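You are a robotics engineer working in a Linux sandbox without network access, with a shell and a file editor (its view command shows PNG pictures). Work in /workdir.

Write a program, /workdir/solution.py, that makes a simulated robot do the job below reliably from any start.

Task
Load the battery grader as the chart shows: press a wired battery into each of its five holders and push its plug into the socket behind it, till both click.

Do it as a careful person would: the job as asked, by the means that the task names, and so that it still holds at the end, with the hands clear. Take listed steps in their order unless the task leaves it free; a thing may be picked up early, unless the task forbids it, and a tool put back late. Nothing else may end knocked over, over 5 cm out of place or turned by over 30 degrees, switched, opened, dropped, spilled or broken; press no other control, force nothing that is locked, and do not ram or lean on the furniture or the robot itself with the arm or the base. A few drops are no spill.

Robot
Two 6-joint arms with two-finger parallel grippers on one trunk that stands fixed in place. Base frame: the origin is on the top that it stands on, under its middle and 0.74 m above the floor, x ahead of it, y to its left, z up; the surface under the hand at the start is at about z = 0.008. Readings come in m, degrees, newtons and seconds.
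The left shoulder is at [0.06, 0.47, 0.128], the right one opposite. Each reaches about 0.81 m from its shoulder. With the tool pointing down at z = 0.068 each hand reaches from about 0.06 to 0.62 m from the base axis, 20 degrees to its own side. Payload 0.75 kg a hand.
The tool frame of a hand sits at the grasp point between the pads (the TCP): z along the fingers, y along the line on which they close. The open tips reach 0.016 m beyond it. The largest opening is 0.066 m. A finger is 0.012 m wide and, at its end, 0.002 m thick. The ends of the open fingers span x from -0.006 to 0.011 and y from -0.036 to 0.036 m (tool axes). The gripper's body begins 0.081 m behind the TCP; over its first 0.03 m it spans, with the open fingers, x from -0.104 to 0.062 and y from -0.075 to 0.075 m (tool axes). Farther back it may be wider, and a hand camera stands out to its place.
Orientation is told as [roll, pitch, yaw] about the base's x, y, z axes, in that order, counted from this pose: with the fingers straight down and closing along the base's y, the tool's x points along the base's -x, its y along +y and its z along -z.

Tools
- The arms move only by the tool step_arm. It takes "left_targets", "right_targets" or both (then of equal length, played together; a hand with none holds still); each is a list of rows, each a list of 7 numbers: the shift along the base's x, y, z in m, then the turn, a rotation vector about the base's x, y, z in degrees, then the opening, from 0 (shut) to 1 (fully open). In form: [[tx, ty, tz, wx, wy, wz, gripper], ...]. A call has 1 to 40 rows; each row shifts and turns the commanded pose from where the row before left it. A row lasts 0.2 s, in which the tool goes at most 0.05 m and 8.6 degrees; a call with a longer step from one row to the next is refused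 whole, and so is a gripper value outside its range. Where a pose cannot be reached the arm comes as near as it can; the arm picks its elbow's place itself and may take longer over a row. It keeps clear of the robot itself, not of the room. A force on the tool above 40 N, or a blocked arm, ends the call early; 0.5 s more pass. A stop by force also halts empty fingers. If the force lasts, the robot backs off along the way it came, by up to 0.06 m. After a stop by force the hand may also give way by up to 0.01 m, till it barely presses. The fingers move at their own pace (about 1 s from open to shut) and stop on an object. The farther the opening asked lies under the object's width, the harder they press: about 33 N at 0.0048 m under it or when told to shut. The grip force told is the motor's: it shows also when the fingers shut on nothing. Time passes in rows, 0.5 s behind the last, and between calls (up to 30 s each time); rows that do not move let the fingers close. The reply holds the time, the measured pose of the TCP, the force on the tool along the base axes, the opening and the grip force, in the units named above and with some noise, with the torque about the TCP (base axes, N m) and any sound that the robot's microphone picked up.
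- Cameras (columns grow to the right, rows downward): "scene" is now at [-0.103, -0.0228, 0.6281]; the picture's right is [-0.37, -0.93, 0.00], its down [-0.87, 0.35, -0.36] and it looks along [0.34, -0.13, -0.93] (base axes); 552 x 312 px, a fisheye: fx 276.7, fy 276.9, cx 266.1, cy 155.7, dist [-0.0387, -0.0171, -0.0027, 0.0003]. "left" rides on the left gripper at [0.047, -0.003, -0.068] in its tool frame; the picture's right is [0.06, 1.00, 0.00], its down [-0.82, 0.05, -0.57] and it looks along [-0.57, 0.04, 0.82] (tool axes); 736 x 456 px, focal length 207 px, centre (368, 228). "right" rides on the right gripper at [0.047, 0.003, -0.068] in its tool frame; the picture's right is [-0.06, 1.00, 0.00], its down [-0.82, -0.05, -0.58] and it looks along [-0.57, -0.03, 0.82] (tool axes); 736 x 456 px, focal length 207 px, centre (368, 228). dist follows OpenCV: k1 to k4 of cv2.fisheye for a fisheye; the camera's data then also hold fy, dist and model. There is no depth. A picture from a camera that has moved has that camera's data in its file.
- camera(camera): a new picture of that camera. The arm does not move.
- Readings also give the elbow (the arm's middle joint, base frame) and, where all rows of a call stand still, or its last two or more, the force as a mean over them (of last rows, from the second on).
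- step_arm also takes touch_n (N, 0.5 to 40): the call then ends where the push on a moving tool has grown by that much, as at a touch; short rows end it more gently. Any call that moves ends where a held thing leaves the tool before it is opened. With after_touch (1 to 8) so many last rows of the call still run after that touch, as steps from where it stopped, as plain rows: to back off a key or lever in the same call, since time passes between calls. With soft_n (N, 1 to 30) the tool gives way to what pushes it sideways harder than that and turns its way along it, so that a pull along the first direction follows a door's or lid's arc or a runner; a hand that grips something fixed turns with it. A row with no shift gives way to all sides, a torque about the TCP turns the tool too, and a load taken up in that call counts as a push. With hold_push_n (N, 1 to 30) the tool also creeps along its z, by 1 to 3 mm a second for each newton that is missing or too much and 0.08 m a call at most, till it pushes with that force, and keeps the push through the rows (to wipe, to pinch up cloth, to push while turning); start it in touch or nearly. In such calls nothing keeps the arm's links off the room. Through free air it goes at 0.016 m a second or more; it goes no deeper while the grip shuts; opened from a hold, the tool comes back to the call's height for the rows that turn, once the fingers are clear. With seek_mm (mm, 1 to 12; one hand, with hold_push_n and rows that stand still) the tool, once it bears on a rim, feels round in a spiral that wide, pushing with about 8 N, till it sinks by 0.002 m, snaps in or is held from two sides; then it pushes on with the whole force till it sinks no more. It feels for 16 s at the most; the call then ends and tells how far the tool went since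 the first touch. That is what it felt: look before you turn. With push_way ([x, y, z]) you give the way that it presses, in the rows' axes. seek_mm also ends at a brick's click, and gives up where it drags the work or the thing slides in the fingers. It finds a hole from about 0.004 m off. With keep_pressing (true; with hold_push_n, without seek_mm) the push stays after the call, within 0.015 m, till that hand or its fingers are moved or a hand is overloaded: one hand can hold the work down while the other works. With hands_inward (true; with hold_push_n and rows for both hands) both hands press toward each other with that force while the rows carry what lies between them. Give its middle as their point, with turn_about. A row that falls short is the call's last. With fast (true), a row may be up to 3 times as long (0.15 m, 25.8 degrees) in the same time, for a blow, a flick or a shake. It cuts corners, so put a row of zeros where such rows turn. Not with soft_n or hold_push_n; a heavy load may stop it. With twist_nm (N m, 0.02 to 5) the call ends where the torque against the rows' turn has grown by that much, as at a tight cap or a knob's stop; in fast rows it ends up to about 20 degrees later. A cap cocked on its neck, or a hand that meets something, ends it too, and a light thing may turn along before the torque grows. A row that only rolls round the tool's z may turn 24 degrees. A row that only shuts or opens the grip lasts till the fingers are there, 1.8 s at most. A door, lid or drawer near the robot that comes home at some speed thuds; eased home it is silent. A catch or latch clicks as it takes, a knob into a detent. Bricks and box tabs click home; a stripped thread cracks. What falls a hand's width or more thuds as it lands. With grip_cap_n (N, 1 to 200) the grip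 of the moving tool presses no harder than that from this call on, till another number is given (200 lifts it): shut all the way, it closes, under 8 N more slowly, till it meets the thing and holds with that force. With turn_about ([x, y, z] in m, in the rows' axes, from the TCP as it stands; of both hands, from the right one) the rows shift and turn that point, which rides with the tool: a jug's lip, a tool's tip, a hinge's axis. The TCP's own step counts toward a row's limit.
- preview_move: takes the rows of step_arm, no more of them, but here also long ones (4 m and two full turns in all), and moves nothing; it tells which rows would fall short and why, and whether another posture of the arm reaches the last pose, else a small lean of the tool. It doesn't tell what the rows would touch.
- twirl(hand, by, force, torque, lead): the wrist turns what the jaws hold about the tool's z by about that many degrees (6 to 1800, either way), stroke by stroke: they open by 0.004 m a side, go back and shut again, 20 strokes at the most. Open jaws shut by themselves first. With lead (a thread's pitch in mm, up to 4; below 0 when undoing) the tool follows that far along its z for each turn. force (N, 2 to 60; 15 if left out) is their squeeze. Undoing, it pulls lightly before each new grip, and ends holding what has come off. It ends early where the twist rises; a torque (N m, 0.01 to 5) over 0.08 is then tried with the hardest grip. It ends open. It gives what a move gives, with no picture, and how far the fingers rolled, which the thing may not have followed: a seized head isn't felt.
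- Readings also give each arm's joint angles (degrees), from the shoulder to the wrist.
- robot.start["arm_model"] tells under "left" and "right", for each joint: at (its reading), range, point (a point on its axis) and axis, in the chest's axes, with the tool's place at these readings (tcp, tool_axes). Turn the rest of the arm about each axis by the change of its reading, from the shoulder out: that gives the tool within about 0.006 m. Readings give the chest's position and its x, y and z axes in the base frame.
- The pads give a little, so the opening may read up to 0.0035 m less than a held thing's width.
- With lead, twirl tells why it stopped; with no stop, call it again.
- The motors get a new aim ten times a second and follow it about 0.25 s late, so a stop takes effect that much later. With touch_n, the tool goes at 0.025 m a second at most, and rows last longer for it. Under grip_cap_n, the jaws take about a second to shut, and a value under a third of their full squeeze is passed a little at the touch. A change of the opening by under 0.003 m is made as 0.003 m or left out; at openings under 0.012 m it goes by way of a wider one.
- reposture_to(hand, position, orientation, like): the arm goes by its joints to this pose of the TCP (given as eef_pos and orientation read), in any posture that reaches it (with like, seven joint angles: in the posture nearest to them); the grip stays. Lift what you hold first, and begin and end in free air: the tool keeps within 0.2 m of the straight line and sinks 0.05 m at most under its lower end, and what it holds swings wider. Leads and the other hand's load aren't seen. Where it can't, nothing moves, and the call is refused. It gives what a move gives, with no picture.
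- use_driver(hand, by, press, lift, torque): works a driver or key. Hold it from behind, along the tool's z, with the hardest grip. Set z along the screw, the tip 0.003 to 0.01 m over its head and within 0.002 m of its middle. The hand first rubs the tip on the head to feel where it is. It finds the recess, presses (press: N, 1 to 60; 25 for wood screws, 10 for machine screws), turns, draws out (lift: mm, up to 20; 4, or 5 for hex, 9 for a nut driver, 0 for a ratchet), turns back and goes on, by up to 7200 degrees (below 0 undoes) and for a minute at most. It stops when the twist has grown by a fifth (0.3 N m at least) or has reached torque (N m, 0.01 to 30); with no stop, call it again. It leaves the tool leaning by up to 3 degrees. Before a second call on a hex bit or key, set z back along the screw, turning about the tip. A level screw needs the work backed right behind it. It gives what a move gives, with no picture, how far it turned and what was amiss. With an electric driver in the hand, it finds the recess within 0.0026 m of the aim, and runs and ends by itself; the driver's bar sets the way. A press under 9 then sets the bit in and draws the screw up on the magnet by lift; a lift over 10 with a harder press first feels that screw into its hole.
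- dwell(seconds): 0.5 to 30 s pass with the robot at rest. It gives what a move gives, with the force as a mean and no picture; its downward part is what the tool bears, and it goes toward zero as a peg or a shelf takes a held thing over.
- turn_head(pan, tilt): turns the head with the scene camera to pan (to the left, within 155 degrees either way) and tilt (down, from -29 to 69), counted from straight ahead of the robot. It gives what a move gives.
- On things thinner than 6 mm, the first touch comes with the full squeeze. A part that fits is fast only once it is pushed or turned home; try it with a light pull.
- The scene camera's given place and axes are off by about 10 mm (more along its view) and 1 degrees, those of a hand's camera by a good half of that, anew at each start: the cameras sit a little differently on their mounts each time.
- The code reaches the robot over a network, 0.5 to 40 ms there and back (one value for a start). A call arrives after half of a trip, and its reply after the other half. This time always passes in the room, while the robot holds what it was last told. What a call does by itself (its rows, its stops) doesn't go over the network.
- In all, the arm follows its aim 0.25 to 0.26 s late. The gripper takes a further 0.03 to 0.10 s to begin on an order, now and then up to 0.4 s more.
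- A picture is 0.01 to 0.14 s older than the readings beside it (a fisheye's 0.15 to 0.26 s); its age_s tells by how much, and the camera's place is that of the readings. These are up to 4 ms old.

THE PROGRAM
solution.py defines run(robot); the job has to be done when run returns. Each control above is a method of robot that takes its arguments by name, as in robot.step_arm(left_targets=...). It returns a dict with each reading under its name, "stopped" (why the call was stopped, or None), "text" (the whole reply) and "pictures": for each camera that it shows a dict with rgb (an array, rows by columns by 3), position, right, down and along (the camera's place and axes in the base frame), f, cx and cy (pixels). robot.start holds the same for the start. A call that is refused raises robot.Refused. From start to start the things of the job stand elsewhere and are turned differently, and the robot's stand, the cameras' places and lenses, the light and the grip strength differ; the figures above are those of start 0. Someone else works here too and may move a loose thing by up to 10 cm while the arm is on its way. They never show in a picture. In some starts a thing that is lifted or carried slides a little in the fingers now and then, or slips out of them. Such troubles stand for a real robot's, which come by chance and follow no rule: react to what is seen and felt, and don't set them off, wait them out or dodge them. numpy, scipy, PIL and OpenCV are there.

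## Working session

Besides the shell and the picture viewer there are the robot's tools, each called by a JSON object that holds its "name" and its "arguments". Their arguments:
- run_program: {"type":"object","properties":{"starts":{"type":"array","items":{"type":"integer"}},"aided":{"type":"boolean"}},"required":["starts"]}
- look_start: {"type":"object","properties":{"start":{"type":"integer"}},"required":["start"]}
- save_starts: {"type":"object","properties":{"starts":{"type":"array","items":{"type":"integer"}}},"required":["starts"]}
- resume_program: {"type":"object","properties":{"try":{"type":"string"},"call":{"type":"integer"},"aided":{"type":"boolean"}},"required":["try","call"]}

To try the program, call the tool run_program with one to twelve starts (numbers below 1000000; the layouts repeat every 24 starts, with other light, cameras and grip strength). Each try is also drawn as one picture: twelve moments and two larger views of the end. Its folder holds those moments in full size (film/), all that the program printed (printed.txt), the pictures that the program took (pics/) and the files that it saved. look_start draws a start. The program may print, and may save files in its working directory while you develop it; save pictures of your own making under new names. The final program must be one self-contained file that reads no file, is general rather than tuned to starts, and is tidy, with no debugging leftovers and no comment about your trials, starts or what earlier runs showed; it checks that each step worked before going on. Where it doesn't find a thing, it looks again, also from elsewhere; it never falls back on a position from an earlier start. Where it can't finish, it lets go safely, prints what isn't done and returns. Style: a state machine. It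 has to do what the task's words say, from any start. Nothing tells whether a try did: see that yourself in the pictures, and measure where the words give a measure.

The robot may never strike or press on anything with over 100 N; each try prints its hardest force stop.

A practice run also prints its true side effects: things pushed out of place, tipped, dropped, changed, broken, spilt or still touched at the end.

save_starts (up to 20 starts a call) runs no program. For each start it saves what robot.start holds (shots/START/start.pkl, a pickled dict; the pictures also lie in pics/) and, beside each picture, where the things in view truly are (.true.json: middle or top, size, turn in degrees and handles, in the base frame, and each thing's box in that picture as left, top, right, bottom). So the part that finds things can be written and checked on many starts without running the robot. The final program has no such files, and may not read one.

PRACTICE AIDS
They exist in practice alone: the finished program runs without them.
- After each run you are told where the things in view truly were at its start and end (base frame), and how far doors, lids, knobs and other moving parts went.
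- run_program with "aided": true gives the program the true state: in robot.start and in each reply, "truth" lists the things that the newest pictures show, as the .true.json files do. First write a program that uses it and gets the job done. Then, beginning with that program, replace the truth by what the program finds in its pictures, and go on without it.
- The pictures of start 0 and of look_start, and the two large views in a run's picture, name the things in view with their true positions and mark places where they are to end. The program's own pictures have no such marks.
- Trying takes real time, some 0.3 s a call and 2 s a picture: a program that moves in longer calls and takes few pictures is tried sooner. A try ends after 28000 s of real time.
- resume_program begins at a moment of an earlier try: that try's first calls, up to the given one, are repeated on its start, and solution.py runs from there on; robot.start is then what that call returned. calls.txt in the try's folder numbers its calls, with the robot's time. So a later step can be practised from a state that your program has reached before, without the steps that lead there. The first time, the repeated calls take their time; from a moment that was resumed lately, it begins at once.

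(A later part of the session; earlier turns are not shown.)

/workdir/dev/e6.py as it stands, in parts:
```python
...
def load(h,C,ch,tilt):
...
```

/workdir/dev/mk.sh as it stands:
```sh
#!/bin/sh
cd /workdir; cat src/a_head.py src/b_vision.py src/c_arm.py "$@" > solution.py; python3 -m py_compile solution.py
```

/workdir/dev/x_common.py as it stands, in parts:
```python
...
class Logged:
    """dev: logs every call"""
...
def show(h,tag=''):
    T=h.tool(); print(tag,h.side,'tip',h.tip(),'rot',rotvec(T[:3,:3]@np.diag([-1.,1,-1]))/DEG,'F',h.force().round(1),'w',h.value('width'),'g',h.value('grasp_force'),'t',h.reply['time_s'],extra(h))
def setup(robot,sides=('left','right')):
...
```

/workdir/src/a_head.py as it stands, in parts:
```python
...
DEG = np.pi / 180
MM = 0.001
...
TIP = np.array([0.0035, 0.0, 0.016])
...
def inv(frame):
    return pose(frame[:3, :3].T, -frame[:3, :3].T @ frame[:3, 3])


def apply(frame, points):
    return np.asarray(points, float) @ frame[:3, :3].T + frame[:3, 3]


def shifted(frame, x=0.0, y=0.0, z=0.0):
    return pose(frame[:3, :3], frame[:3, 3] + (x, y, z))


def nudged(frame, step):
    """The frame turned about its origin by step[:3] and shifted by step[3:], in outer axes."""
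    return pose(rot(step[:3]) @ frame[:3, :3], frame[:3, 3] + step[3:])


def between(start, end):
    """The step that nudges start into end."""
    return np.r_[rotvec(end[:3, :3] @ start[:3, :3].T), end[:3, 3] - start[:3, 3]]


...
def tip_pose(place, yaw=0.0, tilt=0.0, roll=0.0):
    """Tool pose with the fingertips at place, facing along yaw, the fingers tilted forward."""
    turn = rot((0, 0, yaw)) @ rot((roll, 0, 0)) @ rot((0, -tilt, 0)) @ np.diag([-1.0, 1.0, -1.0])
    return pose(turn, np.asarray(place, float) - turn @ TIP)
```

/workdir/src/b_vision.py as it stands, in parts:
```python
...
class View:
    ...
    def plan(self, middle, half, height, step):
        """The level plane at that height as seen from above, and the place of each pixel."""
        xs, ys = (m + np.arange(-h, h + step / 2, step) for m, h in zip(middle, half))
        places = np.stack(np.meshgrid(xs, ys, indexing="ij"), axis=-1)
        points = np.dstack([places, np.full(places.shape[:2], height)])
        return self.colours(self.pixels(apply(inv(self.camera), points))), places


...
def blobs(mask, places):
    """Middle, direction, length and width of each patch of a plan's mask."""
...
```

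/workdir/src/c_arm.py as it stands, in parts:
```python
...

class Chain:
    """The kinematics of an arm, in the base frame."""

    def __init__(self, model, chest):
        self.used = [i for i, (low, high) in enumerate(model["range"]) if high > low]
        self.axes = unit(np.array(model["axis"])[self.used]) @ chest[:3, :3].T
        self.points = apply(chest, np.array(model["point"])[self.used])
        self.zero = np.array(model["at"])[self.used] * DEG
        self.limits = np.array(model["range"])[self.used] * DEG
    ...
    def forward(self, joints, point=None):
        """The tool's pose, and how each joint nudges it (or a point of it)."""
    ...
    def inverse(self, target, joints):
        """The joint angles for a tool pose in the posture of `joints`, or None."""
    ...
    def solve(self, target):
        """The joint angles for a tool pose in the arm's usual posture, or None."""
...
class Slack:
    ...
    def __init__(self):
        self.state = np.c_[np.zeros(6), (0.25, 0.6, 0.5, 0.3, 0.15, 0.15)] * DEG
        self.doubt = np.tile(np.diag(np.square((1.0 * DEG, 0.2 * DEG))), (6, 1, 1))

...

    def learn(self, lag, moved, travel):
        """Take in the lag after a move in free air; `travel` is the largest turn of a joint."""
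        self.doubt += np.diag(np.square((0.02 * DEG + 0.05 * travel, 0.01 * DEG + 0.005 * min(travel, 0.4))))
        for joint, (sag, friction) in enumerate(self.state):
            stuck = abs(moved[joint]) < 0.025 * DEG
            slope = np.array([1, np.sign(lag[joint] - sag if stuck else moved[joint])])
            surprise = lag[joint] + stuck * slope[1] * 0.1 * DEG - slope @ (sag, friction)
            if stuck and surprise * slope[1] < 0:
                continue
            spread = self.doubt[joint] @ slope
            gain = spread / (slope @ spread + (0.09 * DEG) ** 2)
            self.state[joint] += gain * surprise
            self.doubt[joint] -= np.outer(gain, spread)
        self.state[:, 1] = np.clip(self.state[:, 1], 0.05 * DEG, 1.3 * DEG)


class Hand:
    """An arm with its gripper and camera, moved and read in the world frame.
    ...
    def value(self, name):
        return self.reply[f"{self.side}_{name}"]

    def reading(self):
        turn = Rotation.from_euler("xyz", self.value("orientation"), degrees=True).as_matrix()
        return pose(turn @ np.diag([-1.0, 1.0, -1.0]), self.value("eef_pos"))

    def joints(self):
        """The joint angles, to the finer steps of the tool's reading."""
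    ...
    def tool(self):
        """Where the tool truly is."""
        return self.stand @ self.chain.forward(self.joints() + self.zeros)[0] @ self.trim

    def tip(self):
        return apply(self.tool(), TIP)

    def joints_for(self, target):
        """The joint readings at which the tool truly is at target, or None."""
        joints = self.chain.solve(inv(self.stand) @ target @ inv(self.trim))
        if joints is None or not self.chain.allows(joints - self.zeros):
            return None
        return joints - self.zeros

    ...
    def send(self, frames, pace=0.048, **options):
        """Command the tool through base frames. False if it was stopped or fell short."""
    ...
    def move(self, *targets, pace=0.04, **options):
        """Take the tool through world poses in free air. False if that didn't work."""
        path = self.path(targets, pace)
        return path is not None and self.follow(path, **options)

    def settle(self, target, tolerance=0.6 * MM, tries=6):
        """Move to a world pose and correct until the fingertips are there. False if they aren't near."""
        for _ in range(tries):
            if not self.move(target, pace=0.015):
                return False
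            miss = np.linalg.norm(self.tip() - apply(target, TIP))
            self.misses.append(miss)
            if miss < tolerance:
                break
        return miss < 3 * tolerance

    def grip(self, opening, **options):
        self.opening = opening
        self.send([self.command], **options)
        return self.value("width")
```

```bash
cd /workdir && cat > dev/e7.py <<'E'
def run(robot):
    np.set_printoptions(suppress=True,precision=2,linewidth=190,floatmode='fixed',sign=' ')
    h=Hand(robot,'left'); T=tip_pose((0.40,0.08,0.10),0,0.5)
    h.move(T)
    def call(rows,tag,**k):
        b=h.reading(); qb=h.joints()
        h.reply=robot.step_arm(left_targets=[[*map(float,r),1.0] for r in rows],**k)
        for r in rows: h.command=nudged(h.command,np.r_[np.array(r[3:])*DEG,r[:3]])
        m=between(b,h.reading()); l=between(h.reading(),h.command)
        print(tag,'moved',m[3:]/MM,'lag',l[3:]/MM,l[:3]/DEG, h.reply['time_s'])
    Z=[0]*6
    call([[0,0,0.02,0,0,0]],'up'); call([[-0.03,0,0,0,0,0]],'back'); call([[0.01,0,0,0,0,0]],'fw')
    for i in range(4): call([[0.002,0,0,0,0,0]],'2mm')
    for st in (0.15,0.09,0.045,0.02):
        for i in range(7): call([[st*MM,0,0,0,0,0]]*int(0.6/st),'%g'%st)
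    for i in range(7): call([[0,0,0,0,-0.2,0]],'turn')
E
dev/mk.sh dev/x_common.py dev/e7.py
```

```text
(no output)
```

{"name": "run_program", "arguments": {"starts": [1]}}

```text
start 1: the program ran to its end; ended at 101 s after 43 calls; force stops 0; side effects: none; picture: runs/013_start1/film.png
truly, at the start (base frame, m): red battery lead middle [0.389, 0.429, 0.003]; wired battery middle [0.289, 0.429, 0.009], turned -94.0 degrees; white lead plug middle [0.468, 0.416, 0.004], turned -94.0 degrees; red battery lead middle [0.316, 0.286, 0.003]; wired battery middle [0.22, 0.314, 0.009], turned -101.0 degrees; white lead plug middle [0.396, 0.279, 0.004], turned -101.0 degrees; red battery lead middle [0.411, 0.225, 0.003]; wired battery middle [0.312, 0.21, 0.009], turned -86.0 degrees; white lead plug middle [0.491, 0.223, 0.004], turned -86.0 degrees; red battery lead middle [0.284, -0.231, 0.008]; wired battery middle [0.274, -0.221, 0.009], turned 53.0 degrees; white lead plug middle [0.359, -0.251, 0.004], turned -95.0 degrees; red battery lead middle [0.306, -0.394, 0.003]; wired battery middle [0.22, -0.444, 0.009], turned -65.0 degrees; white lead plug middle [0.382, -0.368, 0.004], turned -65.0 degrees; loading chart middle [0.656, -0.015, 0.133], turned -89.0 degrees
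truly, at the end (base frame, m): red battery lead middle [0.389, 0.429, 0.003]; wired battery middle [0.289, 0.429, 0.009], turned -94.0 degrees; red battery lead middle [0.316, 0.286, 0.003]; wired battery middle [0.22, 0.314, 0.009], turned -101.0 degrees; white lead plug middle [0.396, 0.279, 0.004], turned -101.0 degrees; red battery lead middle [0.411, 0.225, 0.003]; wired battery middle [0.312, 0.21, 0.009], turned -86.0 degrees; white lead plug middle [0.491, 0.223, 0.004], turned -86.0 degrees; red battery lead middle [0.284, -0.231, 0.008]; wired battery middle [0.274, -0.221, 0.009], turned 53.0 degrees; white lead plug middle [0.359, -0.251, 0.004], turned -95.0 degrees; red battery lead middle [0.306, -0.394, 0.003]; wired battery middle [0.22, -0.444, 0.009], turned -65.0 degrees; white lead plug middle [0.382, -0.368, 0.004], turned -65.0 degrees; loading chart middle [0.656, -0.015, 0.133], turned -89.0 degrees
0.45] 12.5
0.15 moved [ 0.20  0.10  0.10] lag [ 5.69 -0.91  1.88] [-0.43  0.15  0.41] 13.8
0.15 moved [ 1.00  0.80  0.10] lag [ 5.29 -1.71  1.78] [-0.43  0.05  0.41] 15.1
0.15 moved [ 0.20 -0.20  0.60] lag [ 5.69 -1.51  1.18] [-0.34  0.14  0.45] 16.5
0.09 moved [ 0.30 -0.20  0.00] lag [ 5.93 -1.31  1.18] [-0.25  0.14  0.50] 18.2
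0.09 moved [ 1.40 -0.40 -0.50] lag [ 5.07 -0.91  1.68] [-0.34  0.14  0.45] 19.9
0.09 moved [ 0.00  0.00  0.00] lag [ 5.61 -0.91  1.68] [-0.34  0.14  0.45] 21.6
0.09 moved [ 1.10  0.70 -0.40] lag [ 5.05 -1.61  2.08] [-0.43  0.05  0.41] 23.4
0.09 moved [ 0.40 -0.50  0.40] lag [ 5.19 -1.11  1.68] [-0.34  0.14  0.45] 25.1
0.09 moved [ 0.90  1.00 -0.30] lag [ 4.83 -2.11  1.98] [-0.43  0.05  0.41] 26.8
0.09 moved [ 0.00  0.00  0.00] lag [ 5.37 -2.11  1.98] [-0.43  0.05  0.41] 28.6
0.045 moved [ 0.00  0.00  0.00] lag [ 5.96 -2.11  1.98] [-0.43  0.05  0.41] 31.7
0.045 moved [ 0.00  0.00  0.00] lag [ 6.54 -2.11  1.98] [-0.43  0.05  0.41] 34.8
0.045 moved [ 0.00  0.00  0.00] lag [ 7.13 -2.11  1.98] [-0.43  0.05  0.41] 38.0
0.045 moved [ 0.00  0.00  0.00] lag [ 7.71 -2.11  1.98] [-0.43  0.05  0.41] 41.1
0.045 moved [ 0.00  0.00  0.00] lag [ 8.30 -2.11  1.98] [-0.43  0.05  0.41] 44.2
0.045 moved [ 0.00  0.00  0.00] lag [ 8.88 -2.11  1.98] [-0.43  0.05  0.41] 47.3
0.045 moved [ 0.00  0.00  0.00] lag [ 9.47 -2.11  1.98] [-0.43  0.05  0.41] 50.5
0.02 moved [ 0.00  0.00  0.00] lag [10.07 -2.11  1.98] [-0.43  0.05  0.41] 57.0
0.02 moved [ 0.00  0.00  0.00] lag [10.67 -2.11  1.98] [-0.43  0.05  0.41] 63.5
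0.02 moved [ 0.00  0.00  0.00] lag [11.27 -2.11  1.98] [-0.43  0.05  0.41] 70.1
0.02 moved [ 0.00  0.00  0.00] lag [11.87 -2.11  1.98] [-0.43  0.05  0.41] 76.6
0.02 moved [ 0.00  0.00  0.00] lag [12.47 -2.11  1.98] [-0.43  0.05  0.41] 83.1
0.02 moved [ 0.00  0.00  0.10] lag [13.07 -2.11  1.88] [-0.43  0.05  0.41] 89.7
0.02 moved [ 0.00  0.00  0.00] lag [13.67 -2.11  1.88] [-0.43  0.05  0.41] 96.2
turn moved [ 0.30  0.20 -0.10] lag [13.37 -2.31  1.98] [-0.43 -0.15  0.41] 96.9
turn moved [ 1.50 -0.40  0.70] lag [11.87 -1.91  1.28] [-0.42  0.15  0.50] 97.6
turn moved [ 0.20 -0.30  0.10] lag [11.67 -1.61  1.18] [-0.33 -0.06  0.55] 98.4
turn moved [ 0.00  0.00  0.10] lag [11.67 -1.61  1.08] [-0.33 -0.26  0.55] 99.1
turn moved [ 1.80 -1.20  0.80] lag [ 9.87 -0.41  0.28] [ 0.03  0.14  0.74] 99.8
turn moved [-0.10  0.20 -0.30] lag [ 9.97 -0.61  0.58] [-0.06 -0.06  0.70] 100.5
turn moved [ 1.70  0.80  1.00] lag [ 8.27 -1.41 -0.42] [ 0.03  0.24  0.14] 101.3
```

```bash
cd /workdir; cat runs/013_start1/printed.txt
```

```text
up moved [-1.70  2.80  3.80] lag [ 1.59 -4.31 12.58] [-1.41 -0.53  0.09] 2.8
back moved [-28.70  -4.50   4.50] lag [ 0.29  0.19  8.08] [-0.88 -0.24  0.67] 3.5
fw moved [ 6.30  3.60  1.50] lag [ 3.99 -3.41  6.58] [-0.96 -0.14  0.32] 4.2
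2mm moved [ 1.80 -1.70  3.30] lag [ 4.19 -1.71  3.28] [-0.60  0.05  0.41] 5.0
2mm moved [ 1.80  0.00  1.80] lag [ 4.39 -1.71  1.48] [-0.43  0.15  0.41] 5.7
2mm moved [ 2.10 -0.20  0.20] lag [ 4.29 -1.51  1.28] [-0.34  0.14  0.45] 6.4
2mm moved [ 2.10  0.50 -0.40] lag [ 4.19 -2.01  1.68] [-0.43  0.05  0.41] 7.2
0.15 moved [ 0.10  0.00  0.10] lag [ 4.69 -2.01  1.58] [-0.43  0.05  0.41] 8.5
0.15 moved [ 0.40 -0.30  0.30] lag [ 4.89 -1.71  1.28] [-0.34  0.14  0.45] 9.8
0.15 moved [ 0.50 -0.40 -0.60] lag [ 4.99 -1.31  1.88] [-0.34  0.14  0.45] 11.2
0.15 moved [ 0.30 -0.50 -0.10] lag [ 5.29 -0.81  1.98] [-0.34  0.14  0.45] 12.5
0.15 moved [ 0.20  0.10  0.10] lag [ 5.69 -0.91  1.88] [-0.43  0.15  0.41] 13.8
0.15 moved [ 1.00  0.80  0.10] lag [ 5.29 -1.71  1.78] [-0.43  0.05  0.41] 15.1
0.15 moved [ 0.20 -0.20  0.60] lag [ 5.69 -1.51  1.18] [-0.34  0.14  0.45] 16.5
0.09 moved [ 0.30 -0.20  0.00] lag [ 5.93 -1.31  1.18] [-0.25  0.14  0.50] 18.2
0.09 moved [ 1.40 -0.40 -0.50] lag [ 5.07 -0.91  1.68] [-0.34  0.14  0.45] 19.9
0.09 moved [ 0.00  0.00  0.00] lag [ 5.61 -0.91  1.68] [-0.34  0.14  0.45] 21.6
0.09 moved [ 1.10  0.70 -0.40] lag [ 5.05 -1.61  2.08] [-0.43  0.05  0.41] 23.4
0.09 moved [ 0.40 -0.50  0.40] lag [ 5.19 -1.11  1.68] [-0.34  0.14  0.45] 25.1
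0.09 moved [ 0.90  1.00 -0.30] lag [ 4.83 -2.11  1.98] [-0.43  0.05  0.41] 26.8
0.09 moved [ 0.00  0.00  0.00] lag [ 5.37 -2.11  1.98] [-0.43  0.05  0.41] 28.6
0.045 moved [ 0.00  0.00  0.00] lag [ 5.96 -2.11  1.98] [-0.43  0.05  0.41] 31.7
0.045 moved [ 0.00  0.00  0.00] lag [ 6.54 -2.11  1.98] [-0.43  0.05  0.41] 34.8
0.045 moved [ 0.00  0.00  0.00] lag [ 7.13 -2.11  1.98] [-0.43  0.05  0.41] 38.0
0.045 moved [ 0.00  0.00  0.00] lag [ 7.71 -2.11  1.98] [-0.43  0.05  0.41] 41.1
0.045 moved [ 0.00  0.00  0.00] lag [ 8.30 -2.11  1.98] [-0.43  0.05  0.41] 44.2
0.045 moved [ 0.00  0.00  0.00] lag [ 8.88 -2.11  1.98] [-0.43  0.05  0.41] 47.3
0.045 moved [ 0.00  0.00  0.00] lag [ 9.47 -2.11  1.98] [-0.43  0.05  0.41] 50.5
0.02 moved [ 0.00  0.00  0.00] lag [10.07 -2.11  1.98] [-0.43  0.05  0.41] 57.0
0.02 moved [ 0.00  0.00  0.00] lag [10.67 -2.11  1.98] [-0.43  0.05  0.41] 63.5
0.02 moved [ 0.00  0.00  0.00] lag [11.27 -2.11  1.98] [-0.43  0.05  0.41] 70.1
0.02 moved [ 0.00  0.00  0.00] lag [11.87 -2.11  1.98] [-0.43  0.05  0.41] 76.6
0.02 moved [ 0.00  0.00  0.00] lag [12.47 -2.11  1.98] [-0.43  0.05  0.41] 83.1
0.02 moved [ 0.00  0.00  0.10] lag [13.07 -2.11  1.88] [-0.43  0.05  0.41] 89.7
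0.02 moved [ 0.00  0.00  0.00] lag [13.67 -2.11  1.88] [-0.43  0.05  0.41] 96.2
turn moved [ 0.30  0.20 -0.10] lag [13.37 -2.31  1.98] [-0.43 -0.15  0.41] 96.9
turn moved [ 1.50 -0.40  0.70] lag [11.87 -1.91  1.28] [-0.42  0.15  0.50] 97.6
turn moved [ 0.20 -0.30  0.10] lag [11.67 -1.61  1.18] [-0.33 -0.06  0.55] 98.4
turn moved [ 0.00  0.00  0.10] lag [11.67 -1.61  1.08] [-0.33 -0.26  0.55] 99.1
turn moved [ 1.80 -1.20  0.80] lag [ 9.87 -0.41  0.28] [ 0.03  0.14  0.74] 99.8
turn moved [-0.10  0.20 -0.30] lag [ 9.97 -0.61  0.58] [-0.06 -0.06  0.70] 100.5
turn moved [ 1.70  0.80  1.00] lag [ 8.27 -1.41 -0.42] [ 0.03  0.24  0.14] 101.3
```

```bash
cd /workdir && cat > dev/sim_settle.py <<'E'
import pickle
exec(open('src/a_head.py').read()+open('src/b_vision.py').read()+open('src/c_arm.py').read())
class R: pass
r=R(); r.start=pickle.load(open('shots/1/start.pkl','rb')); h=Hand(r,'left'); ch=h.chain
T=tip_pose((0.40,0.08,0.05),0,0.5); q0=ch.solve(T); J=ch.forward(q0,TIP)[1]; Ji=np.linalg.inv(ch.forward(q0)[1])
print('joint noise',np.linalg.norm(Ji[:,3:],axis=1)*0.45*MM/DEG)
rng=np.random.default_rng(0)
def trial(lock,ff,R_,Qs,gain,n=8):
    f=np.array([0.3,0.65,0.45,0.12,0.08,0.15])*DEG*rng.uniform(0.7,1.3,6); sag=np.zeros(6)
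    S=np.c_[rng.normal(0,0.15,6)*DEG,np.array([0.3,0.65,0.45,0.12,0.08,0.15])*DEG]; P=np.tile(np.diag(np.square((0.15*DEG,0.1*DEG))),(6,1,1))
    q=q0+Ji[:,3:]@(0,0,0.02); out=[]
    for i in range(n):
        miss=q0-q; way=np.where(np.abs(miss)>lock*DEG,np.sign(miss),0)
        aim=q+miss*(1 if i==0 else gain)+S[:,0]+way*S[:,1]*(1 if i==0 else ff); b=q.copy()
        a=aim+Ji[:,3:]@rng.normal(0,0.45*MM,3)
        q=np.clip(q,a-sag-f,a-sag+f)
        P+=np.diag(np.square((Qs*DEG,0.005*DEG)))
        for j in range(6):
            mv=q[j]-b[j]; lag=aim[j]-q[j]; stuck=abs(mv)<0.025*DEG
            sl=np.array([1,np.sign(lag-S[j,0] if stuck else mv)]); su=lag+stuck*sl[1]*0.1*DEG-sl@S[j]
            if stuck and su*sl[1]<0: continue
            sp=P[j]@sl; g=sp/(sl@sp+(R_*DEG)**2); S[j]+=g*su; P[j]-=np.outer(g,sp)
        out.append(np.linalg.norm(J[3:]@(q-q0))/MM)
    return out
for lock in (0.02,0.06,0.1):
  for ff in (1,0.85):
    for R_ in (0.09,0.18):
      for gain in (1,0.6):
        o=np.array([trial(lock,ff,R_,0.02,gain) for _ in range(200)])
        print(lock,ff,R_,gain,np.median(o,axis=0).round(2),'P(<0.6 in 4)',(o[:,:4].min(1)<0.6).mean(),'in 8',(o.min(1)<0.6).mean())
E
python3 dev/sim_settle.py
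```

```text
joint noise [0.05632397 0.08623661 0.13554703 0.03524651 0.07990566 0.07869329]
0.02 1 0.09 1 [1.82 1.07 0.89 0.66 0.61 0.52 0.51 0.48] P(<0.6 in 4) 0.63 in 8 0.955
0.02 1 0.09 0.6 [1.85 1.33 0.87 0.72 0.67 0.54 0.45 0.42] P(<0.6 in 4) 0.56 in 8 0.915
0.02 1 0.18 1 [1.82 1.14 0.92 0.77 0.73 0.66 0.53 0.5 ] P(<0.6 in 4) 0.58 in 8 0.93
0.02 1 0.18 0.6 [1.95 1.48 1.01 0.78 0.66 0.57 0.5  0.48] P(<0.6 in 4) 0.475 in 8 0.895
0.02 0.85 0.09 1 [1.87 1.07 0.76 0.64 0.61 0.55 0.51 0.46] P(<0.6 in 4) 0.635 in 8 0.9
0.02 0.85 0.09 0.6 [1.8  1.32 0.94 0.79 0.75 0.69 0.55 0.55] P(<0.6 in 4) 0.44 in 8 0.75
0.02 0.85 0.18 1 [1.77 1.22 0.96 0.81 0.64 0.58 0.47 0.44] P(<0.6 in 4) 0.455 in 8 0.855
0.02 0.85 0.18 0.6 [1.98 1.57 1.3  1.09 1.01 0.83 0.76 0.63] P(<0.6 in 4) 0.22 in 8 0.605
0.06 1 0.09 1 [2.03 1.12 0.73 0.59 0.54 0.51 0.47 0.44] P(<0.6 in 4) 0.645 in 8 0.885
0.06 1 0.09 0.6 [1.76 1.18 0.72 0.64 0.55 0.47 0.48 0.43] P(<0.6 in 4) 0.595 in 8 0.925
0.06 1 0.18 1 [1.72 1.13 0.86 0.7  0.56 0.52 0.48 0.43] P(<0.6 in 4) 0.575 in 8 0.865
0.06 1 0.18 0.6 [1.99 1.49 0.92 0.71 0.63 0.52 0.5  0.47] P(<0.6 in 4) 0.465 in 8 0.815
0.06 0.85 0.09 1 [1.79 1.12 0.76 0.58 0.49 0.48 0.47 0.45] P(<0.6 in 4) 0.635 in 8 0.865
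0.06 0.85 0.09 0.6 [2.03 1.47 1.03 0.89 0.65 0.59 0.57 0.53] P(<0.6 in 4) 0.425 in 8 0.755
0.06 0.85 0.18 1 [1.74 1.24 0.86 0.64 0.57 0.54 0.47 0.47] P(<0.6 in 4) 0.555 in 8 0.8
0.06 0.85 0.18 0.6 [1.8  1.41 1.16 0.96 0.86 0.77 0.71 0.66] P(<0.6 in 4) 0.305 in 8 0.545
0.1 1 0.09 1 [1.77 1.09 0.81 0.71 0.66 0.63 0.62 0.59] P(<0.6 in 4) 0.505 in 8 0.645
0.1 1 0.09 0.6 [1.96 1.31 0.89 0.72 0.67 0.66 0.62 0.6 ] P(<0.6 in 4) 0.47 in 8 0.645
0.1 1 0.18 1 [1.8  1.11 0.76 0.72 0.64 0.64 0.63 0.64] P(<0.6 in 4) 0.515 in 8 0.625
0.1 1 0.18 0.6 [1.74 1.34 1.01 0.84 0.72 0.68 0.64 0.64] P(<0.6 in 4) 0.375 in 8 0.57
0.1 0.85 0.09 1 [1.97 1.06 0.82 0.7  0.66 0.61 0.58 0.58] P(<0.6 in 4) 0.475 in 8 0.65
0.1 0.85 0.09 0.6 [1.82 1.36 1.03 0.81 0.79 0.72 0.67 0.67] P(<0.6 in 4) 0.375 in 8 0.575
0.1 0.85 0.18 1 [1.84 1.31 0.95 0.85 0.78 0.74 0.68 0.67] P(<0.6 in 4) 0.385 in 8 0.58
0.1 0.85 0.18 0.6 [1.91 1.65 1.34 1.06 1.   0.88 0.84 0.83] P(<0.6 in 4) 0.225 in 8 0.365
```

```bash
cd /workdir && cat > dev/e8.py <<'E'
def run(robot):
    np.set_printoptions(suppress=True,precision=2,linewidth=220,floatmode='fixed',sign=' ')
    h=Hand(robot,'left')
    for T in (tip_pose((0.33,0.07,0.07),0,0.3),tip_pose((0.40,0.02,0.11),0,0.55)):
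        h.move(shifted(T,z=0.1)); h.move(shifted(T,z=0.02))
        for U in (T,shifted(T,y=0.003,x=-0.002)):
            for i in range(8):
                b=h.joints(); q=h.joints_for(U); h.move(U,pace=0.015); a=h.chain.inverse(h.command,q)
                print('want',((q-b)/DEG)[:5],'moved',((h.joints()-b)/DEG)[:5],'lag',((a-h.joints())/DEG)[:5],'err',(h.tip()-apply(U,TIP))/MM)
            print('   ',h.slack.state.T[0]/DEG,h.slack.state.T[1]/DEG)
E
dev/mk.sh dev/x_common.py dev/e8.py
```

```text
(no output)
```

{"name": "run_program", "arguments": {"starts": [1]}}

```text
start 1: the program ran to its end; ended at 37 s after 36 calls; force stops 0; side effects: none; picture: runs/014_start1/film.png
truly, at the start (base frame, m): red battery lead middle [0.389, 0.429, 0.003]; wired battery middle [0.289, 0.429, 0.009], turned -94.0 degrees; white lead plug middle [0.468, 0.416, 0.004], turned -94.0 degrees; red battery lead middle [0.316, 0.286, 0.003]; wired battery middle [0.22, 0.314, 0.009], turned -101.0 degrees; white lead plug middle [0.396, 0.279, 0.004], turned -101.0 degrees; red battery lead middle [0.411, 0.225, 0.003]; wired battery middle [0.312, 0.21, 0.009], turned -86.0 degrees; white lead plug middle [0.491, 0.223, 0.004], turned -86.0 degrees; red battery lead middle [0.284, -0.231, 0.008]; wired battery middle [0.274, -0.221, 0.009], turned 53.0 degrees; white lead plug middle [0.359, -0.251, 0.004], turned -95.0 degrees; red battery lead middle [0.306, -0.394, 0.003]; wired battery middle [0.22, -0.444, 0.009], turned -65.0 degrees; white lead plug middle [0.382, -0.368, 0.004], turned -65.0 degrees; loading chart middle [0.656, -0.015, 0.133], turned -89.0 degrees
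truly, at the end (base frame, m): red battery lead middle [0.389, 0.429, 0.003]; wired battery middle [0.289, 0.429, 0.009], turned -94.0 degrees; red battery lead middle [0.316, 0.286, 0.003]; wired battery middle [0.22, 0.314, 0.009], turned -101.0 degrees; white lead plug middle [0.396, 0.279, 0.004], turned -101.0 degrees; red battery lead middle [0.411, 0.225, 0.003]; wired battery middle [0.312, 0.21, 0.009], turned -86.0 degrees; white lead plug middle [0.491, 0.223, 0.004], turned -86.0 degrees; red battery lead middle [0.284, -0.231, 0.008]; wired battery middle [0.274, -0.221, 0.009], turned 53.0 degrees; white lead plug middle [0.359, -0.251, 0.004], turned -95.0 degrees; red battery lead middle [0.306, -0.394, 0.003]; wired battery middle [0.22, -0.444, 0.009], turned -65.0 degrees; white lead plug middle [0.382, -0.368, 0.004], turned -65.0 degrees; loading chart middle [0.656, -0.015, 0.133], turned -89.0 degrees
] moved [ 0.05 -0.02  0.00 -0.02 -0.09] lag [ 0.10  0.26 -0.95  0.19  0.08] err [-0.07  0.85  0.87]
    [-0.23 -0.11 -0.95  0.40  0.26 -0.28] [ 0.27  0.31  0.32  0.09  0.08  0.10]
want [-0.03  1.06  2.89 -0.83 -3.02] moved [ 0.01  1.10  2.81 -0.94 -3.00] lag [-0.13  0.69 -1.04  0.07  0.88] err [ 0.11 -0.28  0.23]
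want [-0.04 -0.04  0.07  0.11 -0.02] moved [-0.00  0.01  0.01 -0.08  0.12] lag [-0.40  0.09 -0.99  0.41  0.75] err [ 0.22  0.23  0.13]
want [-0.04 -0.05  0.07  0.19 -0.14] moved [-0.06 -0.02  0.03 -0.00  0.03] lag [-0.47 -0.01 -0.93  0.60  0.60] err [ 0.62  0.81  0.14]
want [ 0.02 -0.03  0.03  0.19 -0.17] moved [-0.01  0.02  0.17  0.57  0.08] lag [ 0.19 -0.09 -1.09  0.30  0.45] err [-1.36  1.20 -2.12]
want [ 0.03 -0.05 -0.14 -0.38 -0.25] moved [ 0.09  0.02 -0.23 -0.30 -0.32] lag [ 0.21 -0.19 -1.59  0.11  0.64] err [-0.42 -1.01 -0.27]
want [-0.06 -0.08  0.09 -0.08  0.08] moved [-0.04 -0.03  0.10 -0.41 -0.07] lag [-0.48 -0.23 -1.02  0.47  0.84] err [ 0.96 -0.19  0.14]
want [-0.01 -0.05 -0.01  0.33  0.14] moved [-0.02  0.00  0.02  0.01  0.51] lag [-0.12 -0.26 -1.34  0.83  0.40] err [ 0.51  1.84 -0.37]
want [ 0.01 -0.05 -0.04  0.32 -0.37] moved [ 0.01  0.00 -0.07  0.21 -0.24] lag [-0.13 -0.32 -1.56  0.84  0.41] err [ 0.21  0.40 -0.15]
    [-0.12  0.08 -1.29  0.59  0.55 -0.23] [ 0.36  0.40  0.29  0.19  0.07  0.28]
want [ 0.04 -0.83  1.37 -0.02 -0.58] moved [ 0.13 -0.14  1.14 -0.01 -0.67] lag [ 0.15 -1.01 -0.77  0.57  0.58] err [-0.27 -1.51 -5.21]
want [-0.08 -0.69  0.23 -0.01  0.09] moved [-0.32 -0.51  0.23  0.20 -0.04] lag [-0.28 -0.86 -0.87  0.37  0.79] err [ 1.32  0.71 -1.98]
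want [ 0.23 -0.18 -0.00 -0.22  0.14] moved [ 0.21 -0.00 -0.02 -0.11  0.21] lag [ 0.26 -0.93 -1.17  0.10  0.68] err [-0.19  0.29 -1.79]
want [ 0.02 -0.17  0.01 -0.10 -0.07] moved [ 0.04 -0.01  0.00 -0.20 -0.00] lag [ 0.23 -1.02 -1.17  0.23  0.55] err [ 0.06  0.27 -1.36]
want [-0.02 -0.16  0.01  0.09 -0.07] moved [ 0.02 -0.10  0.01  0.29 -0.02] lag [-0.10 -1.02 -1.18  0.34  0.50] err [-0.89 -0.20 -0.98]
want [-0.04 -0.06 -0.00 -0.19 -0.06] moved [-0.07  0.05 -0.28  0.04  0.15] lag [-0.34 -1.09 -0.90 -0.09  0.29] err [-0.06 -0.32  0.11]
want [ 0.04 -0.11  0.28 -0.23 -0.21] moved [-0.01 -0.06  0.11 -0.21 -0.29] lag [ 0.30 -1.14 -0.52  0.03  0.49] err [ 0.72 -0.66  0.54]
want [ 0.05 -0.05  0.17 -0.02  0.09] moved [ 0.18 -0.22  0.27 -0.13 -0.07] lag [ 0.18 -0.94 -0.71  0.25  0.69] err [-0.78 -0.88  1.26]
    [-0.04 -0.92 -0.88  0.20  0.55  0.09] [ 0.31  0.13  0.23  0.08  0.05  0.19]
```

```bash
cd /workdir && cat runs/014_start1/printed.txt
```

```text
want [ 0.12  1.39  1.29 -0.52 -2.89] moved [-0.03  1.35  1.37 -0.51 -3.08] lag [ 0.08  0.57 -0.39  0.35  0.23] err [ 1.08  0.38 -0.03]
want [ 0.15  0.04 -0.08 -0.01  0.19] moved [ 0.22  0.20 -0.26  0.02  0.72] lag [ 0.00  0.40 -0.97  0.62 -0.05] err [-0.87  0.84 -0.63]
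want [-0.07 -0.16  0.18 -0.02 -0.54] moved [-0.11 -0.10  0.28 -0.19 -0.81] lag [-0.47 -0.78 -0.48  0.52  0.29] err [ 0.82 -0.00 -0.82]
want [ 0.04 -0.06 -0.11  0.17  0.27] moved [-0.06  0.04 -0.22  0.80  0.45] lag [ 0.14 -0.87 -0.88  0.39  0.05] err [-1.19 -0.10 -0.82]
want [ 0.10 -0.10  0.11 -0.63 -0.18] moved [ 0.10 -0.32  0.04 -0.31 -0.28] lag [ 0.18 -0.80 -0.35  0.05  0.15] err [-0.54 -1.24  1.99]
want [ 0.00  0.22  0.07 -0.32  0.10] moved [-0.01 -0.03  0.22 -0.66  0.06] lag [ 0.04 -0.05 -0.54  0.54  0.23] err [ 0.90  0.88  1.58]
want [ 0.02  0.25 -0.16  0.34  0.04] moved [ 0.02  0.02 -0.02  0.57 -0.42] lag [ 0.01  0.12 -1.09  0.29  0.67] err [-0.40 -1.47  1.18]
want [-0.01  0.23 -0.14 -0.23  0.46] moved [ 0.01 -0.03 -0.18 -0.03  0.78] lag [ 0.00  0.34 -1.05  0.10  0.11] err [-0.93  0.35  2.09]
    [ 0.02  0.14 -0.78  0.27  0.24 -0.11] [ 0.15  0.15  0.29  0.08  0.05  0.13]
want [ 0.03 -0.39  1.07 -0.26 -0.67] moved [ 0.01 -0.01  1.11 -0.25 -0.79] lag [ 0.19 -0.38 -0.54  0.18  0.31] err [-0.07  0.19 -3.33]
want [ 0.01 -0.38 -0.04 -0.01  0.12] moved [ 0.15 -0.01  0.02 -0.32  0.02] lag [-0.05 -0.64 -1.15  0.57  0.45] err [-0.27  0.03 -3.13]
want [-0.14 -0.37 -0.07  0.31  0.10] moved [-0.02 -0.11 -0.04  0.12  0.30] lag [-0.30 -0.74 -1.19  0.65  0.25] err [-0.72  0.71 -2.23]
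want [-0.12 -0.26 -0.02  0.18 -0.20] moved [-0.01 -0.19 -0.00  0.23 -0.02] lag [-0.43 -0.64 -1.20  0.53  0.07] err [-1.24  0.23 -0.82]
want [-0.11 -0.07 -0.02 -0.05 -0.18] moved [ 0.02 -0.20 -0.02 -0.15 -0.60] lag [-0.54 -0.47 -1.23  0.48  0.54] err [-0.02 -2.06  1.29]
want [-0.13  0.13 -0.01  0.11  0.42] moved [-0.00  0.01 -0.01 -0.03  0.30] lag [-0.64  0.00 -0.95  0.72  0.55] err [-0.25 -0.97  1.18]
want [-0.13  0.12  0.00  0.14  0.12] moved [-0.31 -0.00  0.01  0.42  0.40] lag [-0.41  0.14 -0.95  0.37  0.21] err [ 0.11  1.39  0.67]
want [ 0.18  0.12 -0.00 -0.28 -0.28] moved [ 0.05 -0.02  0.00 -0.02 -0.09] lag [ 0.10  0.26 -0.95  0.19  0.08] err [-0.07  0.85  0.87]
    [-0.23 -0.11 -0.95  0.40  0.26 -0.28] [ 0.27  0.31  0.32  0.09  0.08  0.10]
want [-0.03  1.06  2.89 -0.83 -3.02] moved [ 0.01  1.10  2.81 -0.94 -3.00] lag [-0.13  0.69 -1.04  0.07  0.88] err [ 0.11 -0.28  0.23]
want [-0.04 -0.04  0.07  0.11 -0.02] moved [-0.00  0.01  0.01 -0.08  0.12] lag [-0.40  0.09 -0.99  0.41  0.75] err [ 0.22  0.23  0.13]
want [-0.04 -0.05  0.07  0.19 -0.14] moved [-0.06 -0.02  0.03 -0.00  0.03] lag [-0.47 -0.01 -0.93  0.60  0.60] err [ 0.62  0.81  0.14]
want [ 0.02 -0.03  0.03  0.19 -0.17] moved [-0.01  0.02  0.17  0.57  0.08] lag [ 0.19 -0.09 -1.09  0.30  0.45] err [-1.36  1.20 -2.12]
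want [ 0.03 -0.05 -0.14 -0.38 -0.25] moved [ 0.09  0.02 -0.23 -0.30 -0.32] lag [ 0.21 -0.19 -1.59  0.11  0.64] err [-0.42 -1.01 -0.27]
want [-0.06 -0.08  0.09 -0.08  0.08] moved [-0.04 -0.03  0.10 -0.41 -0.07] lag [-0.48 -0.23 -1.02  0.47  0.84] err [ 0.96 -0.19  0.14]
want [-0.01 -0.05 -0.01  0.33  0.14] moved [-0.02  0.00  0.02  0.01  0.51] lag [-0.12 -0.26 -1.34  0.83  0.40] err [ 0.51  1.84 -0.37]
want [ 0.01 -0.05 -0.04  0.32 -0.37] moved [ 0.01  0.00 -0.07  0.21 -0.24] lag [-0.13 -0.32 -1.56  0.84  0.41] err [ 0.21  0.40 -0.15]
    [-0.12  0.08 -1.29  0.59  0.55 -0.23] [ 0.36  0.40  0.29  0.19  0.07  0.28]
want [ 0.04 -0.83  1.37 -0.02 -0.58] moved [ 0.13 -0.14  1.14 -0.01 -0.67] lag [ 0.15 -1.01 -0.77  0.57  0.58] err [-0.27 -1.51 -5.21]
want [-0.08 -0.69  0.23 -0.01  0.09] moved [-0.32 -0.51  0.23  0.20 -0.04] lag [-0.28 -0.86 -0.87  0.37  0.79] err [ 1.32  0.71 -1.98]
want [ 0.23 -0.18 -0.00 -0.22  0.14] moved [ 0.21 -0.00 -0.02 -0.11  0.21] lag [ 0.26 -0.93 -1.17  0.10  0.68] err [-0.19  0.29 -1.79]
want [ 0.02 -0.17  0.01 -0.10 -0.07] moved [ 0.04 -0.01  0.00 -0.20 -0.00] lag [ 0.23 -1.02 -1.17  0.23  0.55] err [ 0.06  0.27 -1.36]
want [-0.02 -0.16  0.01  0.09 -0.07] moved [ 0.02 -0.10  0.01  0.29 -0.02] lag [-0.10 -1.02 -1.18  0.34  0.50] err [-0.89 -0.20 -0.98]
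want [-0.04 -0.06 -0.00 -0.19 -0.06] moved [-0.07  0.05 -0.28  0.04  0.15] lag [-0.34 -1.09 -0.90 -0.09  0.29] err [-0.06 -0.32  0.11]
want [ 0.04 -0.11  0.28 -0.23 -0.21] moved [-0.01 -0.06  0.11 -0.21 -0.29] lag [ 0.30 -1.14 -0.52  0.03  0.49] err [ 0.72 -0.66  0.54]
want [ 0.05 -0.05  0.17 -0.02  0.09] moved [ 0.18 -0.22  0.27 -0.13 -0.07] lag [ 0.18 -0.94 -0.71  0.25  0.69] err [-0.78 -0.88  1.26]
    [-0.04 -0.92 -0.88  0.20  0.55  0.09] [ 0.31  0.13  0.23  0.08  0.05  0.19]
```

```bash
cd /workdir && python3 - <<'E'
s=open('src/c_arm.py').read()
a=s.index('    def settle(self')
b=s.index('    def grip(')
s=s[:a]+'''    def creep(self, target, weights=(1, 1, 1)):
        """Bring the fingertips closer to those of a world pose by a pure shift, which jitters least."""
        before = self.joints()
        aim = self.chain.inverse(self.command, before)
        slopes = self.stand[:3, :3] @ self.chain.forward(before, TIP)[1].reshape(2, 3, 6)
        per_shift = np.linalg.inv(self.chain.forward(before)[1])[:, 3:]
        turn = between(self.tool(), target)[:3]
        miss = apply(target, TIP) - self.tip()
        shift = self.stand[:3, :3].T @ miss
        for size in (4 * MM, 1.5 * MM, 0.5 * MM, 0.15 * MM):
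            shifts = shift + size * GRID
            moved = self.slack.rest(before, aim + shifts @ per_shift.T) - before
            cost = (np.sum(((moved @ slopes[1].T - miss) * weights) ** 2, axis=-1)
                    + np.sum((0.03 * (moved @ slopes[0].T - turn)) ** 2, axis=-1)).mean(axis=0)
            shift = shifts[np.argmin(cost)]
        if not self.send([shifted(self.command, *shift)] * 2):
            return False
        now = self.joints()
        self.slack.learn(aim + per_shift @ shift - now, now - before, np.abs(now - before).max())
        return True

    def settle(self, target, tolerance=0.6 * MM, tries=6):
        """Move to a world pose and correct until the fingertips are there. False if they aren't near."""
        miss = np.inf
        for _ in range(tries):
            if not (self.creep(target) if miss < 3 * MM else self.move(target, pace=0.015)):
                return False
            miss = np.linalg.norm(self.tip() - apply(target, TIP))
            self.misses.append(miss)
            if miss < tolerance:
                break
        return miss < 3 * tolerance

'''+s[b:]
s=s.replace('''    def learn(self, lag''','''    def rest(self, joints, aims):
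        """Where the joints come to rest for each of these aims, for a few likely frictions."""
        friction = self.state[:, 1] + np.array([-0.07, 0, 0.07])[:, None, None] * DEG
        return np.clip(joints, aims - self.state[:, 0] - friction, aims - self.state[:, 0] + friction)

    def learn(self, lag''')
s=s.replace('''class Chain:''','''GRID = np.indices((5, 5, 5)).reshape(3, -1).T - 2.0


class Chain:''')
s=s.replace("(0.09 * DEG) ** 2","(0.12 * DEG) ** 2").replace("0.05 * DEG, 1.3 * DEG","0.08 * DEG, 1.3 * DEG").replace("(0.25, 0.6, 0.5, 0.3, 0.15, 0.15)","(0.28, 0.6, 0.42, 0.2, 0.12, 0.15)").replace("(1.0 * DEG, 0.2 * DEG)","(1.0 * DEG, 0.1 * DEG)")
s=s.replace("0.01 * DEG + 0.005 * min(travel, 0.4)","0.01 * DEG + 0.002 * min(travel, 0.4)")
open('src/c_arm.py','w').write(s)
E
cat > dev/e8.py <<'E'
def run(robot):
    np.set_printoptions(suppress=True,precision=2,linewidth=190,floatmode='fixed',sign=' ')
    for side,sg in (('left',1),('right',-1)):
        h=Hand(robot,side)
        for T in (tip_pose((0.2,sg*0.3,0.03),0.3,0.2),tip_pose((0.33,sg*0.07,0.07),0,0.3),tip_pose((0.40,sg*0.02,0.11),0,0.55)):
            h.move(shifted(T,z=0.1)); h.move(shifted(T,z=0.02))
            for U in (T,shifted(T,y=0.003,x=-0.002)):
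                h.misses=[]; h.settle(U,0.1*MM,7); print(side,np.array(h.misses)/MM,between(h.tool(),U)[:3]/DEG)
            print('   ',h.slack.state.T[0]/DEG,h.slack.state.T[1]/DEG)
            h.move(shifted(T,z=0.1))
        h.move(tip_pose((0.28,sg*0.47,0.2)))
E
dev/mk.sh dev/x_common.py dev/e8.py
```

```text
(no output)
```

{"name": "run_program", "arguments": {"starts": [1]}}

```text
start 1: the program ran to its end; ended at 120 s after 104 calls; force stops 0; side effects: none; picture: runs/015_start1/film.png
truly, at the start (base frame, m): red battery lead middle [0.389, 0.429, 0.003]; wired battery middle [0.289, 0.429, 0.009], turned -94.0 degrees; white lead plug middle [0.468, 0.416, 0.004], turned -94.0 degrees; red battery lead middle [0.316, 0.286, 0.003]; wired battery middle [0.22, 0.314, 0.009], turned -101.0 degrees; white lead plug middle [0.396, 0.279, 0.004], turned -101.0 degrees; red battery lead middle [0.411, 0.225, 0.003]; wired battery middle [0.312, 0.21, 0.009], turned -86.0 degrees; white lead plug middle [0.491, 0.223, 0.004], turned -86.0 degrees; red battery lead middle [0.284, -0.231, 0.008]; wired battery middle [0.274, -0.221, 0.009], turned 53.0 degrees; white lead plug middle [0.359, -0.251, 0.004], turned -95.0 degrees; red battery lead middle [0.306, -0.394, 0.003]; wired battery middle [0.22, -0.444, 0.009], turned -65.0 degrees; white lead plug middle [0.382, -0.368, 0.004], turned -65.0 degrees; loading chart middle [0.656, -0.015, 0.133], turned -89.0 degrees
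truly, at the end (base frame, m): red battery lead middle [0.389, 0.429, 0.003]; wired battery middle [0.289, 0.429, 0.009], turned -94.0 degrees; red battery lead middle [0.316, 0.286, 0.003]; wired battery middle [0.22, 0.314, 0.009], turned -101.0 degrees; white lead plug middle [0.396, 0.279, 0.004], turned -101.0 degrees; red battery lead middle [0.411, 0.225, 0.003]; wired battery middle [0.312, 0.21, 0.009], turned -86.0 degrees; white lead plug middle [0.491, 0.223, 0.004], turned -86.0 degrees; red battery lead middle [0.284, -0.231, 0.008]; wired battery middle [0.274, -0.221, 0.009], turned 53.0 degrees; white lead plug middle [0.359, -0.251, 0.004], turned -95.0 degrees; red battery lead middle [0.306, -0.394, 0.003]; wired battery middle [0.22, -0.444, 0.009], turned -65.0 degrees; white lead plug middle [0.382, -0.368, 0.004], turned -65.0 degrees
left [ 1.76  1.30  1.30  1.30  0.76  0.87  1.63] [-0.52 -0.24 -0.22]
left [ 1.45  1.05  1.61  0.51  0.71  1.77  1.22] [ 0.06  0.10 -0.20]
    [-0.76  1.37 -0.32  0.59 -1.26 -0.74] [ 0.20  0.33  0.39  0.09  0.12  0.29]
left [ 0.61  0.83  0.75  1.48  2.29  0.63  0.71] [-0.40 -0.16 -0.24]
left [ 4.84  2.60  0.56  0.82  0.82  0.61  0.37] [-0.02  0.14 -0.21]
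    [-0.08 -0.41 -0.80  0.35  0.08 -0.12] [ 0.23  0.36  0.29  0.09  0.11  0.08]
left [ 7.90  0.43  0.48  1.41  0.54  0.73  0.73] [-0.05 -0.20 -0.00]
left [ 4.89  2.35  1.97  2.17  2.17  0.91  0.44] [ 0.25 -0.11  0.04]
    [-0.13 -0.44 -0.97  0.24  0.57  0.22] [ 0.25  0.65  0.40  0.08  0.14  0.16]
right [ 0.80  1.01  1.08  1.08  0.74  0.85  0.85] [ 0.48 -0.49 -0.25]
right [ 3.16  1.01  1.76  3.50  1.07  2.51  0.70] [-0.75  0.47  0.00]
    [ 0.06  2.36 -0.49 -0.59 -1.19  0.79] [ 0.18  0.31  0.20  0.15  0.10  0.25]
right [ 1.43  3.24  3.13  2.28  1.01  0.34  0.40] [ 0.06 -0.07 -0.14]
right [ 2.53  0.28  0.63  0.46  0.31  0.31  0.86] [-0.29  0.16  0.14]
    [-0.12  0.54 -1.63  0.30  0.84 -0.41] [ 0.33  0.31  0.28  0.11  0.10  0.28]
right [ 1.59  2.20  0.86  0.13  1.56  0.96  0.83] [ 0.67 -0.13  0.73]
right [ 2.74  4.53  4.20  0.92  1.65  1.20  0.79] [-0.60  0.40  0.12]
    [-0.14  0.05 -1.58  0.14  0.81  0.07] [ 0.27  0.61  0.39  0.11  0.10  0.20]
```

```bash
cd /workdir && cat > dev/e9.py <<'E'
def white_blob(v,near,half=0.03):
    rgb,places=v.plan(near,(half,half),0.006,0.5*MM)
    m=rgb[...,2]>np.median(rgb[...,2])*1.35
    bs=[b for b in blobs(m,places) if 0.012<b[2]<0.04]
    return min(bs,key=lambda b:np.linalg.norm(b[0]-near))
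def run(robot):
    robot=Logged(robot); H,v=setup(robot,('right',)); h=H['right']; o=H['left']; views=[]
    def look(hh=None):
        hh=hh or h; w=hh.look(); views.append((w.camera,w.rgb.astype(np.uint8),w.focal,w.centre,hh.tool(),hh.value('width'))); return w
    p=apply(h.stand,(0.382,-0.368,0.004))
    h.move(tip_pose((*p[:2],0.1),25*DEG)); h.move(tip_pose((*p[:2],0.03),25*DEG)); b=white_blob(look(),p[:2]); print(b); p[:2]=b[0]
    for yaw,tilt in ((25,0),(25,35),(70,35),(115,35),(160,30),(-20,35),(-65,35),(-110,25)):
        d=np.array([np.cos(yaw*DEG),np.sin(yaw*DEG)])
        print(yaw,h.move(tip_pose((*(p[:2]+d*0.0005*tilt),0.012+0.0003*tilt),yaw*DEG,tilt*DEG))); look()
    h.move(shifted(h.tool(),z=0.08))
    p=apply(h.stand,(0.359,-0.251,0.004)); h.opening=0.03
    h.move(tip_pose((*p[:2],0.1),-5*DEG,20*DEG)); h.move(tip_pose((*p[:2],0.03),-5*DEG,20*DEG)); b=white_blob(look(),p[:2],0.016); print(b); p[:2]=b[0]
    G=tip_pose((p[0]-0.004,p[1],0.003),-5*DEG,30*DEG); h.settle(shifted(G,z=0.012),1*MM); look(); h.settle(G,1*MM); look(); h.grip(0); show(h); look()
    o.move(tip_pose((-0.04,-0.02,0.1),-70*DEG,50*DEG)); look(o)
    for x,z in ((0,0.03),(-0.03,0.08),(-0.06,0.14),(-0.08,0.2),(-0.08,0.24)):
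        h.move(shifted(G,x=x,y=-0.04*min(1,z/0.1),z=z),pace=0.015); show(h); look(); look(o)
    robot.dwell(seconds=3); look(o)
    for x,z in ((-0.08,0.18),(-0.04,0.14),(0.0,0.09),(0.03,0.04),(0.04,0.003)):
        h.move(shifted(G,x=x,y=-0.04,z=z),pace=0.015)
    look(o); h.grip(0.03); h.move(shifted(h.tool(),x=-0.08,z=0.12)); look(); look(o)
    pickle.dump(views,open('views.pkl','wb'))
E
dev/mk.sh dev/x_common.py dev/e9.py
```

```text
(no output)
```

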